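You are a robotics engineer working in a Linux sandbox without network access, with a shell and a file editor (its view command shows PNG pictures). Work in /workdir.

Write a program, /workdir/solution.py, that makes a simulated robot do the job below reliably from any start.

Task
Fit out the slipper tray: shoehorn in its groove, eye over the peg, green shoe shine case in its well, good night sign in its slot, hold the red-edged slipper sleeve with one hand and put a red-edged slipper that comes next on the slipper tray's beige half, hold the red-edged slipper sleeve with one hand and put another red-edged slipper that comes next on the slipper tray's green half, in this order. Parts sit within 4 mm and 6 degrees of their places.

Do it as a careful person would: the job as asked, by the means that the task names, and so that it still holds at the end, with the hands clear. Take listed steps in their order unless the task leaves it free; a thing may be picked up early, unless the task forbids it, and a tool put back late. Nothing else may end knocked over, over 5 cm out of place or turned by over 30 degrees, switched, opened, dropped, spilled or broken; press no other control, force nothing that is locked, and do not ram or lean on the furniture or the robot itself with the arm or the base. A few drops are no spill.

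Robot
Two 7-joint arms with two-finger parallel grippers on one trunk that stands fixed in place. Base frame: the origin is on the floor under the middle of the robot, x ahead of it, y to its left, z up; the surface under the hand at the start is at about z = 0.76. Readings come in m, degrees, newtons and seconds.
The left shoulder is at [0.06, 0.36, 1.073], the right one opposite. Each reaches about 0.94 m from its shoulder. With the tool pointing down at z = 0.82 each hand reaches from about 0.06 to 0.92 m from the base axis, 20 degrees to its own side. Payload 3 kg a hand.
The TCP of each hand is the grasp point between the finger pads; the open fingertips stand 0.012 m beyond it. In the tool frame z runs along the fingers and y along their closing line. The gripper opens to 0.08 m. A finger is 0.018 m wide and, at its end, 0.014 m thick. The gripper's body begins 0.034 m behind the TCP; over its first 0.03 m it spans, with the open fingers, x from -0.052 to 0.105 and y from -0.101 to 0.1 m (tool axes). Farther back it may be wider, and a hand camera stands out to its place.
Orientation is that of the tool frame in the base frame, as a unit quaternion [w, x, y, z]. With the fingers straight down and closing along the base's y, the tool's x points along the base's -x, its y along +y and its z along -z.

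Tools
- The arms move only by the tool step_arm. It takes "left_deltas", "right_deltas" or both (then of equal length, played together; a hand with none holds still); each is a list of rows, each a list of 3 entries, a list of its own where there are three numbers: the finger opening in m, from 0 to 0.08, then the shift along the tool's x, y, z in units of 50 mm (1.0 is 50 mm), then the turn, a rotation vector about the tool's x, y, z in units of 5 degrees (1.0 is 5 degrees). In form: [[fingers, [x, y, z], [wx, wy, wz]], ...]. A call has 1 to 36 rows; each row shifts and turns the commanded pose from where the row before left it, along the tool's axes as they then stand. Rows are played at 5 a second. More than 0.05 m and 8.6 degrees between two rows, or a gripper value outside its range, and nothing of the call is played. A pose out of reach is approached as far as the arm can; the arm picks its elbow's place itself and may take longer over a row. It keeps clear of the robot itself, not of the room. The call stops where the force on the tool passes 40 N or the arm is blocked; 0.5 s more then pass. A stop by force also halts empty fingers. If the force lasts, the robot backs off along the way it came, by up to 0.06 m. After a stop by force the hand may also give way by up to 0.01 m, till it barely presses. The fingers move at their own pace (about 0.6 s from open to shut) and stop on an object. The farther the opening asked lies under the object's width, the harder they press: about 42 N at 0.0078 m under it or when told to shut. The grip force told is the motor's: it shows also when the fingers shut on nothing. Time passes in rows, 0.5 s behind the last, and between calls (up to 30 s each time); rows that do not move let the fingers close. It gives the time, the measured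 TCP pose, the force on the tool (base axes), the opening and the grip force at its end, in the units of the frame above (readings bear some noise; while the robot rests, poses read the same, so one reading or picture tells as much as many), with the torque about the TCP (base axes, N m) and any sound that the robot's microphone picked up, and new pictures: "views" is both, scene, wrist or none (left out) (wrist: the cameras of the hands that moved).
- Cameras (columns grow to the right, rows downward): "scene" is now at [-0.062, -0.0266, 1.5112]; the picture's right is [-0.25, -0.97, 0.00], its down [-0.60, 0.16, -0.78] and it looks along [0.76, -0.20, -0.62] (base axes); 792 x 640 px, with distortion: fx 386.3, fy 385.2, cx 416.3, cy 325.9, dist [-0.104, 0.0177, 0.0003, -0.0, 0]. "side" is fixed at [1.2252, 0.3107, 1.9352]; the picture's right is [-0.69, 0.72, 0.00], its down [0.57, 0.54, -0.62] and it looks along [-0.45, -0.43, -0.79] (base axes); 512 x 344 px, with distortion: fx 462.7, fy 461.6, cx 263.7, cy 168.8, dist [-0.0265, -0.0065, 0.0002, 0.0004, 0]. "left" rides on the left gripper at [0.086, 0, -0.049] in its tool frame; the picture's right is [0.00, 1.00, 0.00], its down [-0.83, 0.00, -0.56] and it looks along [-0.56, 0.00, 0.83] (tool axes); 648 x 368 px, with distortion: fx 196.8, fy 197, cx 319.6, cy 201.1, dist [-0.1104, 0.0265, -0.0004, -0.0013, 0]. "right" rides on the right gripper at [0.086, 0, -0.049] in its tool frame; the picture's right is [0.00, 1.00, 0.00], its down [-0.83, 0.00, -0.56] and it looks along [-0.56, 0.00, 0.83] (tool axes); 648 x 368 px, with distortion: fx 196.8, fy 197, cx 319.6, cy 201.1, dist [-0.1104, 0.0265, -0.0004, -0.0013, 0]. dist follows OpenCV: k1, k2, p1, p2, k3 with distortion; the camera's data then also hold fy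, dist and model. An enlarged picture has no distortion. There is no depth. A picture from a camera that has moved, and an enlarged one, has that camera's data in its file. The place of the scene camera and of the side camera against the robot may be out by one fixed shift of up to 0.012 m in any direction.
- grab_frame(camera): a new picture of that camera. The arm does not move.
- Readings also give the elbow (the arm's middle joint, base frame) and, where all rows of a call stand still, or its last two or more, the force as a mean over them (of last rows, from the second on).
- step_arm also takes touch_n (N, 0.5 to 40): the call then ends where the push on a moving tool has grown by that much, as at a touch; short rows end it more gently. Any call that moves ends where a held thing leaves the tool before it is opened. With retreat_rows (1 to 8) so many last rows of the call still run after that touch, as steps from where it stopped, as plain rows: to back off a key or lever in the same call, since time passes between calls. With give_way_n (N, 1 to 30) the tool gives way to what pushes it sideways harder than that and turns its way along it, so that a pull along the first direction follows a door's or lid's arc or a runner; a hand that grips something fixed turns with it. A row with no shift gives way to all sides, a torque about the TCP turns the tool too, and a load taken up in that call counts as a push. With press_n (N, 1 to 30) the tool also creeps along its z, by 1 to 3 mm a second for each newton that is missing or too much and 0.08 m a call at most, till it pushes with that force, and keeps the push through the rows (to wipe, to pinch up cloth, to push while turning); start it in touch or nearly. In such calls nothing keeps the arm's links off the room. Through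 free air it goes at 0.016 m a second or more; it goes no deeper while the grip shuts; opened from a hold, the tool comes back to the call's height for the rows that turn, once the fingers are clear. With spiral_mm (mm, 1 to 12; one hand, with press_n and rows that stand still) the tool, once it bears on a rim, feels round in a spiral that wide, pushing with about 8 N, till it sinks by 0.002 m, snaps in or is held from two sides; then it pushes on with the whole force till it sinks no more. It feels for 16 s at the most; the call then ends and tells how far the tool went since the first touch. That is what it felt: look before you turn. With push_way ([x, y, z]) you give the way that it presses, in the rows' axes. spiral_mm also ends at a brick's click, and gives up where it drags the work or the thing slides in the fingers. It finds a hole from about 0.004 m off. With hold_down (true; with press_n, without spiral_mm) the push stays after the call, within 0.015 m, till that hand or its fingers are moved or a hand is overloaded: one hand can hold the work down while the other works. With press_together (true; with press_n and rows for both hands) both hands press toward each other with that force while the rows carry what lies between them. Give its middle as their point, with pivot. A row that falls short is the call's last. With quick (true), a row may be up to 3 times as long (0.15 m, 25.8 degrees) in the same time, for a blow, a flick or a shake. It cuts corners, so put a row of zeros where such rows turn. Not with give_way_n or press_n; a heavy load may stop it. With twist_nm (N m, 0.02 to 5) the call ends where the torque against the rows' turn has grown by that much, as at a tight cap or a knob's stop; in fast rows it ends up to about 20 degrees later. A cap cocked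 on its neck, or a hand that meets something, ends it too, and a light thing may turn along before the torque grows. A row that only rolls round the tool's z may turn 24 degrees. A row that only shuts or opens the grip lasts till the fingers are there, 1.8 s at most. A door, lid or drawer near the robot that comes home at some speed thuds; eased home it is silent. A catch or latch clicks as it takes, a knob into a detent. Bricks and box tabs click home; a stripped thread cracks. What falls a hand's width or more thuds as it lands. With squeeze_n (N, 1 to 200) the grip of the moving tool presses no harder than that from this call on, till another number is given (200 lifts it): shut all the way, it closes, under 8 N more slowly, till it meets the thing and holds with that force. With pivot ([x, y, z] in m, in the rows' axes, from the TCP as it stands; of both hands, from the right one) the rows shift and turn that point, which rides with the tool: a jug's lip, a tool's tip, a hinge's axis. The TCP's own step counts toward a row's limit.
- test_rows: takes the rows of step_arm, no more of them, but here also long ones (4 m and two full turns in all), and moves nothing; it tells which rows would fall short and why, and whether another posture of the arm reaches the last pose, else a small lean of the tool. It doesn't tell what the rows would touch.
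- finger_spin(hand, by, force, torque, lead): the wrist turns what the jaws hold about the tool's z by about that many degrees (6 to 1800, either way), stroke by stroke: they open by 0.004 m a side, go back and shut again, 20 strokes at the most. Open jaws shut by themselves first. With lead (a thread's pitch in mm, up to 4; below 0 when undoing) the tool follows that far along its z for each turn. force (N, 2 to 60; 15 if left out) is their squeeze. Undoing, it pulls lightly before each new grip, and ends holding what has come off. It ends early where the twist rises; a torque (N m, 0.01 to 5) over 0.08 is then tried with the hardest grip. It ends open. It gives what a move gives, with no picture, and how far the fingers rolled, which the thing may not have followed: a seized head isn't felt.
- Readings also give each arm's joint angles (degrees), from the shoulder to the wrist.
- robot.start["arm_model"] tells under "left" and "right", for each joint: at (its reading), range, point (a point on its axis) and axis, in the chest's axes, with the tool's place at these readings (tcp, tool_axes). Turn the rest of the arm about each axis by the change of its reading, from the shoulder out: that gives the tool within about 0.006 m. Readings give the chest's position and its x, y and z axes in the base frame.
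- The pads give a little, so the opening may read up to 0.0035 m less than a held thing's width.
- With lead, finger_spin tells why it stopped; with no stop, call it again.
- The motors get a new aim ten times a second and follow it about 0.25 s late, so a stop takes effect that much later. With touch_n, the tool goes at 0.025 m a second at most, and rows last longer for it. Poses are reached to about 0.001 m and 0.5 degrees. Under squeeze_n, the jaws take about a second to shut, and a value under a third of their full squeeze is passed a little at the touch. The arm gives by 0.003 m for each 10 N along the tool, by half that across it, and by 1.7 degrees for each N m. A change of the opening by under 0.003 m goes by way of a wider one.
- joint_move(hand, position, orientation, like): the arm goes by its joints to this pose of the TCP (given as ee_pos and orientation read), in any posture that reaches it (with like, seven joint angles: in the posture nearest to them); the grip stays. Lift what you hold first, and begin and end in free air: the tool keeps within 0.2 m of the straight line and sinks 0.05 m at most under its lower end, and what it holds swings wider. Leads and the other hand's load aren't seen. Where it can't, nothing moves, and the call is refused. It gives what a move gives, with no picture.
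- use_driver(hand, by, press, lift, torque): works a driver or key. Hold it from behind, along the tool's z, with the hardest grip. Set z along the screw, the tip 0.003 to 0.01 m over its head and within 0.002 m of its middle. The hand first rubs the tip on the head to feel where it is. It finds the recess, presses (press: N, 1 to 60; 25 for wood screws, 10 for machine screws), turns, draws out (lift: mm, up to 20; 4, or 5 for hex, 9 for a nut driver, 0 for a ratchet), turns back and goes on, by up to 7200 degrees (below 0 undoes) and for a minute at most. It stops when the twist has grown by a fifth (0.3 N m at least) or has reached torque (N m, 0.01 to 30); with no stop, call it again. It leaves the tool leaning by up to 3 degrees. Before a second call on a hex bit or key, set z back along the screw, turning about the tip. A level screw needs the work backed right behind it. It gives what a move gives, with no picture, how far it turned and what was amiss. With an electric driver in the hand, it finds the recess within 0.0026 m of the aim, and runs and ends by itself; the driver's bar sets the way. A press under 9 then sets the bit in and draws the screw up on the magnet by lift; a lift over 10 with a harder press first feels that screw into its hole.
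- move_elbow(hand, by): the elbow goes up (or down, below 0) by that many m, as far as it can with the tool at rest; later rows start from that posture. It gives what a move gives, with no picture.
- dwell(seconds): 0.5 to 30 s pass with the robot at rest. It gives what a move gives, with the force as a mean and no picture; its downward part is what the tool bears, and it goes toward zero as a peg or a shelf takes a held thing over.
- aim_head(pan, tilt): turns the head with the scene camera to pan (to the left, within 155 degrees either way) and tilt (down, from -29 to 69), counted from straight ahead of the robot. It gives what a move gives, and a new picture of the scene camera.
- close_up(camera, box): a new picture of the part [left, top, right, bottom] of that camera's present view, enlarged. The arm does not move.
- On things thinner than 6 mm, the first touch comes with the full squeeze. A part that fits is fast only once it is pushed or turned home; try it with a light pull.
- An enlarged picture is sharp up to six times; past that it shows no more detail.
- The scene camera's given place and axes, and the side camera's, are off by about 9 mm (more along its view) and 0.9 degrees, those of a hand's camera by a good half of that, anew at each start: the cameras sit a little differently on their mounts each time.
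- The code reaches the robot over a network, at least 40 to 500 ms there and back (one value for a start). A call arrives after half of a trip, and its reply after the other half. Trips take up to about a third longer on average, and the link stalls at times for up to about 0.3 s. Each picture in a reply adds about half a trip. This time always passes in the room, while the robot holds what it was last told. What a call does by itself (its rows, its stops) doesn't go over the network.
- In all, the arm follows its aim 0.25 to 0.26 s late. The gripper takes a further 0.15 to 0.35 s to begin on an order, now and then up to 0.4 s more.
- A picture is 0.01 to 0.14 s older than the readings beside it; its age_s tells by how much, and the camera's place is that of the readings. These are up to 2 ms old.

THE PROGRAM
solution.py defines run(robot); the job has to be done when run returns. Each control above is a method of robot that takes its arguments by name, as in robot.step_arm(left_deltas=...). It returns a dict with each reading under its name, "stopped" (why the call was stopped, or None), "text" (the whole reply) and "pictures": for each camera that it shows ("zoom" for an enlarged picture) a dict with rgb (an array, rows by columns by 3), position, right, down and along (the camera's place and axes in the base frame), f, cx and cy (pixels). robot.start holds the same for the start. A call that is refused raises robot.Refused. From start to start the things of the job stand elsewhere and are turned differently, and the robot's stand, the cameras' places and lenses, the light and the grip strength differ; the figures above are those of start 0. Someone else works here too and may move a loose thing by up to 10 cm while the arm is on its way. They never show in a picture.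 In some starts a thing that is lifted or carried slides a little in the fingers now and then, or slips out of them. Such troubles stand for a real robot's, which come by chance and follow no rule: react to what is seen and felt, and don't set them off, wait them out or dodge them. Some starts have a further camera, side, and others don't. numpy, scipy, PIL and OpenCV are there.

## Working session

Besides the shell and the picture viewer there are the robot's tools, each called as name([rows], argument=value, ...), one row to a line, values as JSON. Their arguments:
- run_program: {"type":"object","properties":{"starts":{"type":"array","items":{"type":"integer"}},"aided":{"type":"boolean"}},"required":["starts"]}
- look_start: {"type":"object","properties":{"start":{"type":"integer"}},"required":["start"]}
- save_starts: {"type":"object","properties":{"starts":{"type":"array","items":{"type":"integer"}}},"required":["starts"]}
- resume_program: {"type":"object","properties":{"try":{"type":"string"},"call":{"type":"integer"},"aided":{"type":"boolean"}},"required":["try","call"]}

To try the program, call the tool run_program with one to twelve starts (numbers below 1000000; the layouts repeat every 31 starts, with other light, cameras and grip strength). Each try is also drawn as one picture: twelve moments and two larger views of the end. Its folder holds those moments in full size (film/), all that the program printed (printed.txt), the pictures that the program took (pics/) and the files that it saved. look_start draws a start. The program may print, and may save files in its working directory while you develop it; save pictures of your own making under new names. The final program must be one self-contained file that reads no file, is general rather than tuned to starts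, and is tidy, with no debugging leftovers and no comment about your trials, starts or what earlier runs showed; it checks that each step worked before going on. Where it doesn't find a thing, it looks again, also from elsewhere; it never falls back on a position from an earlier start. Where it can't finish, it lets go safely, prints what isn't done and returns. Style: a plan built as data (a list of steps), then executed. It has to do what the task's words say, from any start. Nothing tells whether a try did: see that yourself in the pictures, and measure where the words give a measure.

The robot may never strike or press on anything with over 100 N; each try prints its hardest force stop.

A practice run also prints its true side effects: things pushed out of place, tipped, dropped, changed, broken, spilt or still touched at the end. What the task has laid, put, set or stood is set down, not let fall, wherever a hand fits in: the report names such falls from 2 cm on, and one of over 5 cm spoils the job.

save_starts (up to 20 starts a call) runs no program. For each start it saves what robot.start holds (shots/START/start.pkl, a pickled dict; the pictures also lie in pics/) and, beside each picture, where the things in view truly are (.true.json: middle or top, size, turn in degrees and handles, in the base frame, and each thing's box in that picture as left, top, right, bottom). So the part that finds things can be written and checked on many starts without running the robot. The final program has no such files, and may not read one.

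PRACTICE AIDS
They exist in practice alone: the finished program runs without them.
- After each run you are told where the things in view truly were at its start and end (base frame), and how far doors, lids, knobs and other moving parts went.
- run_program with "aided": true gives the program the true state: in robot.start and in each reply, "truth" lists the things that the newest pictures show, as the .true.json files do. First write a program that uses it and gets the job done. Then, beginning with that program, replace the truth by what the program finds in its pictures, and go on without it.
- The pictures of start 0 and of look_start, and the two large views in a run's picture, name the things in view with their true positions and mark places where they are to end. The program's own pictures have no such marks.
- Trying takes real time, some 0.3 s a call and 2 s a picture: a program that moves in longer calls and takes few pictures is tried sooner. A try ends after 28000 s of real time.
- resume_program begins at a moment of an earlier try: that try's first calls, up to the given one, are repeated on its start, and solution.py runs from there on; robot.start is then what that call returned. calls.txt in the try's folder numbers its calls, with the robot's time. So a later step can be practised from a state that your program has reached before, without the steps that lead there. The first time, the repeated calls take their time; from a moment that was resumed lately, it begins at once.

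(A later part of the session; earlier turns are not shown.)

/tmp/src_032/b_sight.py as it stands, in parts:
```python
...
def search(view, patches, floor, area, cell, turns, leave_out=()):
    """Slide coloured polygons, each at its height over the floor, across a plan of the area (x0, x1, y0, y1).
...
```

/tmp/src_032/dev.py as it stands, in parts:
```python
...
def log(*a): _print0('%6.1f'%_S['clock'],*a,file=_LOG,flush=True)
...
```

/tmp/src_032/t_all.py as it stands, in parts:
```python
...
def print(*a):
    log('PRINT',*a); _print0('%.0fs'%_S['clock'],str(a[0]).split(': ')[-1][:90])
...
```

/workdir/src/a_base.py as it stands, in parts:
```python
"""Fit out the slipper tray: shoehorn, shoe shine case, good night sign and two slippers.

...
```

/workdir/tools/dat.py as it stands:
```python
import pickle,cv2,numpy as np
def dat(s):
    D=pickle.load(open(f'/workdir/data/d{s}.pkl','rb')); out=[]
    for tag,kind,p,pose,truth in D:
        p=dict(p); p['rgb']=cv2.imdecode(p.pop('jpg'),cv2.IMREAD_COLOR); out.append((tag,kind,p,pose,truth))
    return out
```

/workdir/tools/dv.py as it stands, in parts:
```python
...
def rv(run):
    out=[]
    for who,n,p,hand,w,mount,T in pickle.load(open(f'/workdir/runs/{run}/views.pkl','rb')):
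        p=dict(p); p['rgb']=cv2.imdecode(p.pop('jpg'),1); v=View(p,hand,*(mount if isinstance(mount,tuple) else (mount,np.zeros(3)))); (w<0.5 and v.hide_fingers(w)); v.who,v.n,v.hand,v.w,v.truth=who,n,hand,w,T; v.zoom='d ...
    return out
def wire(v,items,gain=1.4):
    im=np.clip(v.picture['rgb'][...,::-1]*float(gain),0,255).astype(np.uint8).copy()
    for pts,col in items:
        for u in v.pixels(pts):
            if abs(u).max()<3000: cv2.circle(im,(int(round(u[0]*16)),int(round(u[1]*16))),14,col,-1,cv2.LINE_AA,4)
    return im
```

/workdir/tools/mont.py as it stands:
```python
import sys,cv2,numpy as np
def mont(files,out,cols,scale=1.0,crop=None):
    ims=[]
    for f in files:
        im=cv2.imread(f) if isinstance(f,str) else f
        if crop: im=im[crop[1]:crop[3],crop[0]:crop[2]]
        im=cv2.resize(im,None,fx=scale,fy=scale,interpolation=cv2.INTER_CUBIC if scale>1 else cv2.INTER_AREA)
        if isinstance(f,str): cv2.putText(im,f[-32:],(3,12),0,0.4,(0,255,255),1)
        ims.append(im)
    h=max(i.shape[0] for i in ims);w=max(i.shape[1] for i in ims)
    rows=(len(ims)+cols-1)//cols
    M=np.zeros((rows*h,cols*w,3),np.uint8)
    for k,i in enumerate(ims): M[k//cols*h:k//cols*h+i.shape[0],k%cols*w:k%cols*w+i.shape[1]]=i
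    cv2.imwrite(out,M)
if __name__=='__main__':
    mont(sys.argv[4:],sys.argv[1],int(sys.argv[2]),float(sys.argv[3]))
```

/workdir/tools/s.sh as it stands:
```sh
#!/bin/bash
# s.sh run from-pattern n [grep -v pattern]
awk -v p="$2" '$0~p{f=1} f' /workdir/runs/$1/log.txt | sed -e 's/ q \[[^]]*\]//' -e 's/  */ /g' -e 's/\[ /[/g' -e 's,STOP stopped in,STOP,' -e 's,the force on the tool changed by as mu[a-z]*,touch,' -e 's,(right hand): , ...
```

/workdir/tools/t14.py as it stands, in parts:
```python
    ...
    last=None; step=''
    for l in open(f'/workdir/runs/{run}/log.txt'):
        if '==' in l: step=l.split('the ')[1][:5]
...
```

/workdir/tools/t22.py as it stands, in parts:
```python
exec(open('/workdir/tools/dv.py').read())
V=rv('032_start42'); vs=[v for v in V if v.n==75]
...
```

```bash
cd /workdir && python3 - <<'EOF'
import glob,re,collections
n=collections.Counter(); ev=[]
for f in sorted(glob.glob('runs/0*/log.txt')):
    step=None; r=f.split('/')[1]
    for l in open(f):
        if '==' in l[:12]: step=l.split('==')[1].strip()[:40]
        if 'grip<pick' in l: n['pick '+('horn' if 'horn' in step else 'case' if 'case' in step else 'sign')]+=1 if step else 0
        if 'grip<pinch_heel' in l: n['heel']+=1
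        if 'STOP' in l and 'held thing left' in l and ' r ' in l: ev.append((r,step,re.sub(r' +',' ',l[:100]),re.search(r'row \d+',l)[0]))
print(n)
for e in ev: print(e[0],'|',(e[1] or '')[:28],'|',e[2][:95],e[3])
EOF
```

```text
Counter({'pick horn': 68, 'heel': 59, 'pick case': 57, 'pick sign': 36})
022_start0 | shoe shine case |  99.8 #54 move<travel<insert r 11 [ 756.8 -144.9 822.6 -0.6 12.1 0.1] F [-0.8, -0.3, 0.5] row 11
022_start11 | shoe shine case |  75.3 #45 move<travel<insert r 9 [ 515.3 -257.4 808.7 171.2 12. 0. ] F [-0.1, -0.2, 0.9]  row 2
024_start13 |  |  101.6 #59 move<nudge<run r 3 [588.2 -41. 784. 89.5 -0.1 0.2] F [0.2, -1.7, 0.3] w38.0 q [12 row 3
027_start18 | hold the sleeve and put a sl |  181.1 #114 move<draw_out<lay_slipper r 9 [ 586. -142.5 853. 88.4 -0.3 0.2] F [0.1, 0.0, row 9
031_start31 | put the shoehorn in its groo |  73.8 #36 move<travel<insert r 36 [ 780.8 -165.5 830.9 129.6 24.6 0.2] F [0.3, 0.1, -0.7]  row 31
031_start44 | hold the sleeve and put a sl |  199.8 #133 move<_spread<lay_slipper r 10 [ 851.4 -481.6 822. 88.7 4.4 -1. ] F [-0.3, -0. row 8
031_start49 | put the shoehorn in its groo |  62.8 #36 move<travel<insert r 14 [ 559.4 -128.8 795.2 99.6 25.3 -0. ] F [0.2, -0.7, 1.5]  row 1
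031_start52 | hold the sleeve and put a sl |  220.0 #138 grip<pinch_heel<g r 4 [ 855.4 -408. 783.6 88.7 -0.2 0. ] F [0.1, 0.3, 2.5] w1 row 1
031_start59 | hold the sleeve and put a sl |  267.9 #156 move<_spread<lay_slipper r 10 [ 837. -346.9 839.5 88.1 6.2 0.2] F [-0.3, 0.5 row 7
032_start47 | hold the sleeve and put a sl |  344.3 #223 move<lead<_bth r 21 [ 698.5 -261.6 948.5 88.6 20. 0.4] F [1.1, 0.4, -1.7] w1. row 21
033_start0 | put the shoehorn in its groo |  70.4 #36 _drop_move<travel<insert r 29 [ 550.1 -229.8 830.4 -41.8 24.8 -0.5] F [0.2, -0.3, row 9
033_start11 | put the shoehorn in its groo |  83.6 #54 move<_drop_move<travel r 11 [ 705.9 -244.5 830.3 190.6 24.4 0.1] F [0.6, 1.5, -0 row 7
033_start11 | put the shoehorn in its groo |  131.0 #76 move<_drop_move<travel r 13 [ 670.9 -271.4 830.3 190.1 24.5 -0. ] F [0.9, 1.7, -0 row 7
033_start5 | put the shoe shine case in i |  108.8 #86 _drop_move<travel<insert r 13 [536.7 24.2 837.4 93.8 11.9 -0.1] F [-0.3, -1.2, 0.3] row 3
```

```bash
cd /workdir && for s in 2 16; do W=140 tools/s.sh 033_start$s "DROP shoehorn" 30 "TRUE|move<" | head -14; echo; done; cat > tools/t23.py <<'EOF'
exec(open('/workdir/tools/dv.py').read())
ims=[]
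for run,name in (('033_start2','shoehorn'),('033_start16','shoehorn'),('033_start18','shoe shine case'),('033_start2','good night sign'),('033_start9','good night sign'),('033_start16','good night sign')):
    import re
    L=open(f'/workdir/runs/{run}/log.txt').read(); n=int(re.search(r'#(\d+)',L[L.index('DROP '+name):])[1])
    v=[v for v in rv(run) if v.n>=n and not v.zoom][0]
    im=wire(v,[],1.2); cv2.putText(im,run+' '+name,(5,15),0,0.5,(0,255,255)); ims.append(im)
cv2.imwrite('/tmp/m.png',np.vstack([np.hstack(ims[i:i+2]) for i in (0,2,4)]))
EOF
python3 tools/t23.py
```

```text
53.8 DROP shoehorn [733.5 -128.5 860.4 149.1 25.3 0.1] part [768.3 -149.4 841.6 -0.2 -0.4 -31.2]
53.8 PRINT put the shoehorn in its groove, eye over the peg: dropped
56.2 fit fits #41 share 0.24 change [3.8 0.1 -0. -0. 0. 6.9] at [771.7 -151.3 779.6 0. 0. -24.3]
56.2 fit fits #41 share 0.44 change [-0.5 1.5 0. 0. 0. -2.5] at [771.5 -149.9 779.6 0. 0. -15.7]
56.2 fit fits #41 share 0.41 change [1.2 0.2 0. 0. 0. -0.6] at [788. -153.6 779.6 0. 0. -13.8]
56.2 fit fits #41 share 0.46 change [-0.7 3.7 0. 0. 0. 9.8] at [771.6 -149.6 779.6 0. 0. -15.4]
56.2 fit > #41 share 0.38 change [3.9 -0.1 -9.6 -0.6 2.9 8. ] at [771.6 -151.5 769.9 0.2 3. -23.1]
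56.2 fit > #41 share 0.85 change [0.9 -0.1 -16.9 1.1 0.1 -1.4] at [772.6 -151.7 762.7 1.2 -0. -14.6]
62.3 spot shoehorn [778.5 -149.6 759.7 0. 0. -16.4]
62.3 spot shoe shine case [623.3 -274.1 759.7 -0. -0. 157.4]
62.3 spot good night sign [625.1 -90.9 764.5 0. -0. 14.2]
66.1 spot shoehorn [778. -149.3 759.7 0. 0. -16.6]
66.1 spot shoe shine case [623.1 -273.6 759.7 -0. -0. 157.1]
66.1 spot good night sign [625.2 -90.5 764.5 0. -0. 14.2]

67.4 DROP shoehorn [668.6 -78.9 826.4 197.5 24.7 -0.1] part [720.8 -62.4 807.2 0.1 0.1 17.5]
67.4 PRINT put the shoehorn in its groove, eye over the peg: dropped
74.7 fit fits #49 share 0.14 change [-1.6 -2.6 0. -0. 0. -1.8] at [720. -65.3 764.8 -0. 0. 15.7]
74.7 fit fits #49 share 0.62 change [0.9 -2.2 -0. 0. -0. -0.1] at [747.3 -46.1 764.8 0. -0. -0.6]
78.1 spot shoehorn [730.9 -78.7 759.3 -0. 0. -1.2]
78.1 spot shoe shine case [635.8 -146.7 759.3 -0. -0. 89. ]
78.1 spot good night sign [635.5 8.6 764.1 0. -0. 176.7]
82.2 spot shoehorn [731.2 -78.3 759.3 -0. 0. -1.2]
82.2 spot shoe shine case [636. -146.4 759.3 -0. -0. 88.6]
82.2 spot good night sign [635.7 8.8 764.1 0. -0. 176.6]
86.5 spot shoehorn [731.5 -78.3 759.3 -0. 0. -1.2]
86.5 spot shoe shine case [636.2 -146.6 759.3 -0. 0. 88.5]
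86.5 spot good night sign [635.8 9. 764.1 0. -0. 176.7]
90.7 spot shoehorn [731.4 -78.7 759.3 -0. 0. -1.3]
```

View /tmp/m.png

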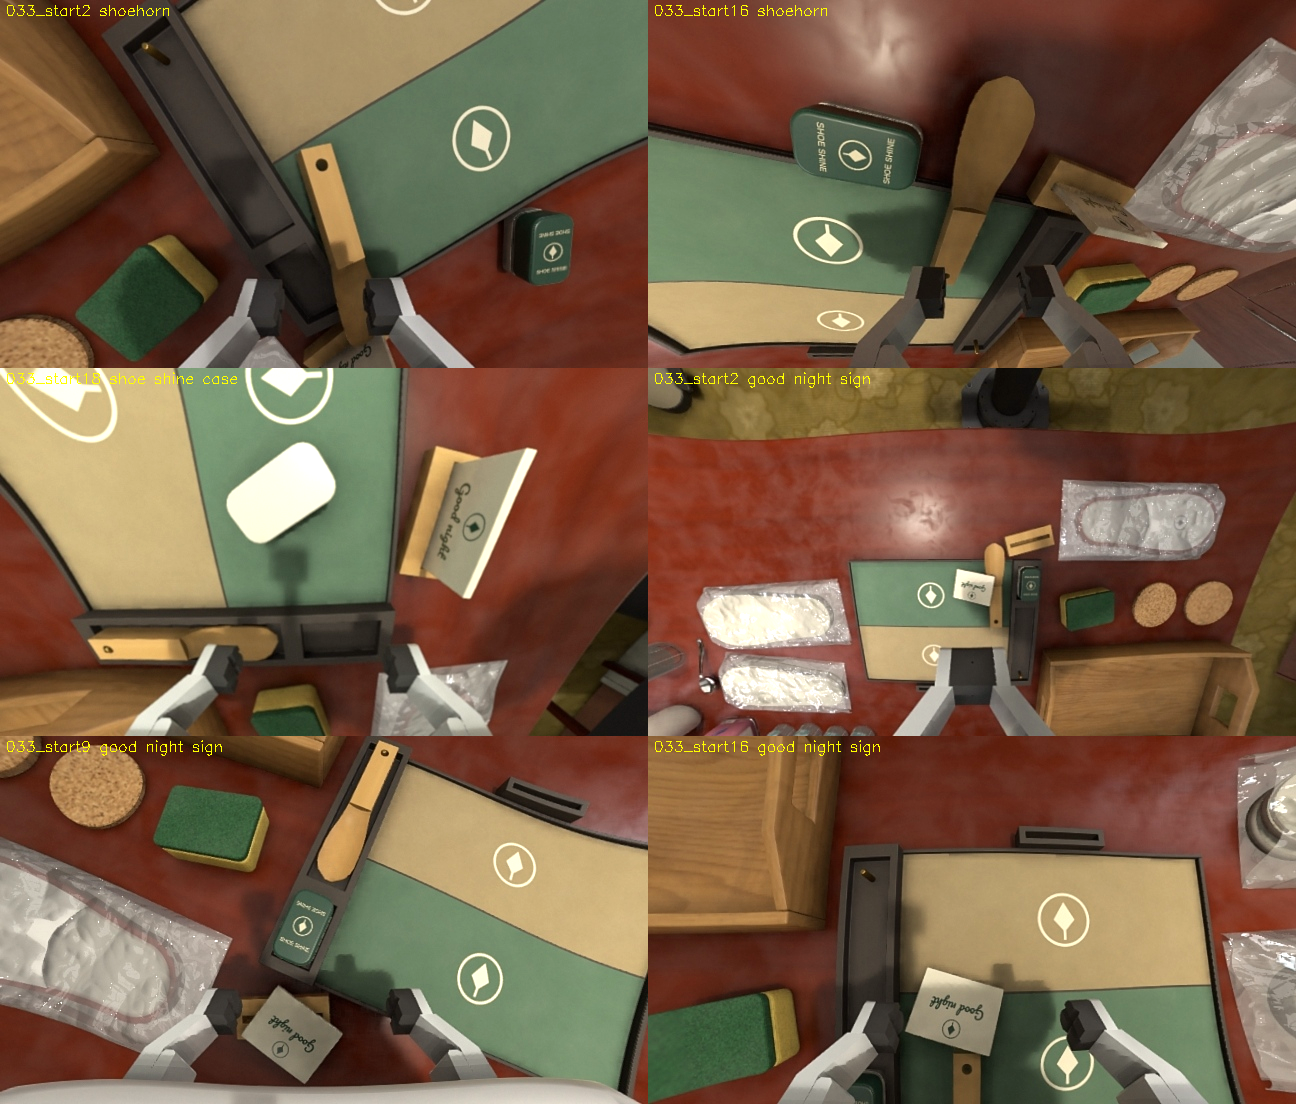

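```bash
cd /workdir; wc -l src/*.py; cat src/a_base.py
```

```text
  206 src/a_base.py
  289 src/b_sight.py
  147 src/c_things.py
  431 src/d_job.py
   83 src/dev.py
    9 src/dev_head.py
  355 src/e_slippers.py
   39 src/exp_data.py
   24 src/t_all.py
   28 src/t_drop.py
   12 src/t_lat.py
   25 src/t_pinch.py
   15 src/t_rigid.py
   41 src/t_slip.py
   25 src/t_var.py
 1729 total
"""Fit out the slipper tray: shoehorn, shoe shine case, good night sign and two slippers.

Poses are 4x4 matrices in the base frame, lengths are in metres and angles in degrees.
The right hand looks and places; the left hand holds the slipper sleeve.
"""
from dataclasses import dataclass
from itertools import product

import cv2
import numpy as np
from numpy.linalg import inv, norm
from scipy.interpolate import CubicSpline
from scipy.optimize import least_squares
from scipy.spatial.transform import Rotation


class Setback(Exception):
    """A step did not go as planned."""


# ---------------------------------------------------------------- poses

def frame(place=(0, 0, 0), yaw=0.0, tilt=0.0, roll=0.0):
    pose = np.eye(4)
    pose[:3, :3] = Rotation.from_euler("ZYX", [yaw, tilt, roll], degrees=True).as_matrix()
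    pose[:3, 3] = place
    return pose


def twist(shift_and_turn):
    """The pose for a shift and a rotation vector in radians."""
    pose = np.eye(4)
    pose[:3, :3] = Rotation.from_rotvec(shift_and_turn[3:]).as_matrix()
    pose[:3, 3] = shift_and_turn[:3]
    return pose


DOWN = np.diag([-1.0, 1.0, -1.0, 1.0])


def tool(place, yaw=0.0, tilt=0.0, roll=0.0):
    """Fingers down. At yaw 0 the camera is on the robot's side; tilt raises the camera's side."""
    return frame(place, yaw, tilt, roll) @ DOWN


def shifted(pose, x=0.0, y=0.0, z=0.0):
    return frame((x, y, z)) @ pose


def at_height(pose, z):
    return shifted(pose, z=z - pose[2, 3])


def carry(pose, points):
    return np.asarray(points, float) @ pose[:3, :3].T + pose[:3, 3]


def heading(pose):
    return np.degrees(np.arctan2(pose[1, 0], pose[0, 0]))


def turn_of(pose):
    return Rotation.from_matrix(pose[:3, :3]).as_rotvec(degrees=True)


def apart(a, b):
    """Distance and angle between two poses."""
    step = inv(a) @ b
    return norm(step[:3, 3]), norm(turn_of(step))


def tool_angles(pose):
    """Yaw, tilt and roll of a tool pose, with the yaw unwound as the wrist has to take it."""
    yaw, tilt, roll = Rotation.from_matrix((pose @ DOWN)[:3, :3]).as_euler("ZYX", degrees=True)
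    return np.array([(yaw + 125) % 360 - 125, tilt, roll])


# ---------------------------------------------------------------- arms

ROW_SHIFT, ROW_TURN, CALL_ROWS = 0.047, 8.2, 36
TIP = 0.0125
WIDE_OPEN = 0.08
SHOULDERS = {"left": (0.06, 0.36, 1.073), "right": (0.06, -0.36, 1.073)}
WRIST_BEHIND, WRIST_ASIDE, ARM_LENGTH = 0.207, 0.088, 0.719


def between(start, goal, pace=ROW_SHIFT):
    """Tool poses along the straight leg from start to goal, none farther apart than pace."""
    first = np.r_[start[:3, 3], tool_angles(start)]
    leg = np.r_[goal[:3, 3], tool_angles(goal)] - first
    count = int(max(norm(leg[:3]) / pace, (np.hypot(*leg[3:5]) + abs(leg[5])) / ROW_TURN)) + 1
    return [tool(point[:3], *point[3:]) for point in np.linspace(first, first + leg, count + 1)[1:]]


class Arm:
    """One arm and its latest readings. Rows count from its aim, which the tool follows within a millimetre."""

    def __init__(self, robot, side, readings):
        self.robot, self.side, self.readings = robot, side, readings
        self.opening = WIDE_OPEN
        self.aim = self.pose

    @property
    def pose(self):
        w, x, y, z = self.readings[self.side + "_orientation"]
        pose = frame(self.readings[self.side + "_ee_pos"])
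        pose[:3, :3] = Rotation.from_quat([x, y, z, w]).as_matrix()
        return pose

    @property
    def width(self):
        return self.readings[self.side + "_grip_width"]

    @property
    def squeeze(self):
        return self.readings[self.side + "_grip_force"]

    @property
    def holds(self):
        """Whether the shut fingers have something between them. A fold of film takes hardly any squeeze."""
        return self.opening == 0 and self.width > 0.0007 and (self.squeeze > 2 or self.width < 0.003)

    def spare_reach(self, pose):
        """How much farther the arm could stretch with the tool at pose."""
        wrist = pose[:3, 3] - WRIST_BEHIND * pose[:3, 2] - SHOULDERS[self.side]
        return ARM_LENGTH - np.hypot(norm(np.cross(wrist, pose[:3, 2])) - WRIST_ASIDE, wrist @ pose[:3, 2])

    def track(self, way, pace=ROW_SHIFT):
        poses = [self.aim]
        for goal in way:
            poses += between(poses[-1], goal, pace)
        return poses

    def rows(self, track):
        steps = [inv(a) @ b for a, b in zip(track, track[1:])]
        return [[self.opening, (step[:3, 3] / 0.05).tolist(), (turn_of(step) / 5).tolist()] for step in steps]

    def still(self, count):
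        return [[self.opening, [0, 0, 0], [0, 0, 0]]] * count

    def play(self, rows, **options):
        """Play rows. Gives the reason why they were stopped, or None."""
        for first in range(0, len(rows), CALL_ROWS):
            piece = rows[first:first + CALL_ROWS]
            reply = self.robot.step_arm(**{self.side + "_deltas": piece}, **options)
            self.readings.update(reply)
            for _, shift, turn in piece:
                self.aim = self.aim @ twist(np.r_[np.multiply(shift, 0.05), np.radians(turn) * 5])
            lag = inv(self.aim) @ self.pose
            lost = reply["stopped"] or "press_n" in options or norm(lag[:3, 3]) > 0.004
            self.aim = self.pose if lost else self.aim @ twist(0.3 * np.r_[lag[:3, 3], np.radians(turn_of(lag))])
            if reply["stopped"]:
                return reply["stopped"]
        return None

    def can(self, *way):
        """Whether the joints allow the way."""
        track = self.track(way)
        stride = (len(track) - 1) // (CALL_ROWS - 1) + 1
        rows = self.rows(track[:-1:stride] + track[-1:])
        return "every row is in reach" in self.robot.test_rows(**{self.side + "_deltas": rows})["text"]

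    def move(self, *way, pace=ROW_SHIFT, rest=0, **options):
        track = self.track(way, pace)
        for first in range(0, len(track) - 1, CALL_ROWS - rest):
            piece = track[first:first + CALL_ROWS - rest + 1]
            stopped = self.play(self.rows(piece) + self.still(rest), **options)
            distance, angle = apart(self.pose, piece[-1])
            if stopped or distance > 0.008 or angle > 4:
                raise Setback(f"the {self.side} arm did not arrive: {stopped or 'out of reach'}")

    def nudge(self, x=0.0, y=0.0, z=0.0, pace=ROW_SHIFT, **options):
        self.move(shifted(self.aim, x, y, z), pace=pace, **options)

    def trim(self, goal):
        """Take out the last millimetre or two to goal."""
        for _ in range(2):
            miss = (goal - self.pose)[:3, 3]
            if norm(miss) > 0.0008:
                self.nudge(*(0.8 * miss))

    def feel(self, depth, force=3.0, pace=0.002):
        """Creep down by depth. True if the tool met something on the way."""
        return bool(self.play(self.rows(self.track([shifted(self.aim, z=-depth)], pace)), touch_n=force))

    def press(self, force, *way, pace=0.008, rest=0):
        """Follow way while pressing straight down."""
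        downward = (-self.pose[2, :3]).tolist()
        return self.play(self.rows(self.track(way, pace)) + self.still(rest), press_n=force, push_way=downward)

    def grip(self, opening, rows=1, **options):
        self.opening = opening
        self.play(self.still(rows), **options)


# ---------------------------------------------------------------- the hand camera

CAMERA_IN_TOOL = tool((0, 0, 0))
CAMERA_IN_TOOL[:3] = np.array([[0, -0.8268, -0.5625, 0.086], [1, 0, 0, 0], [0, -0.5625, 0.8268, -0.049]])
PLUMB = 34.2


def looking(point, distance, yaw=0.0, tilt=PLUMB):
    """The tool pose from which the hand camera faces point; at the tilt PLUMB it looks straight down."""
    turned = tool((0, 0, 0), yaw, tilt)
    return shifted(turned, *(np.asarray(point) - carry(turned @ CAMERA_IN_TOOL, (0, 0, distance))))
```

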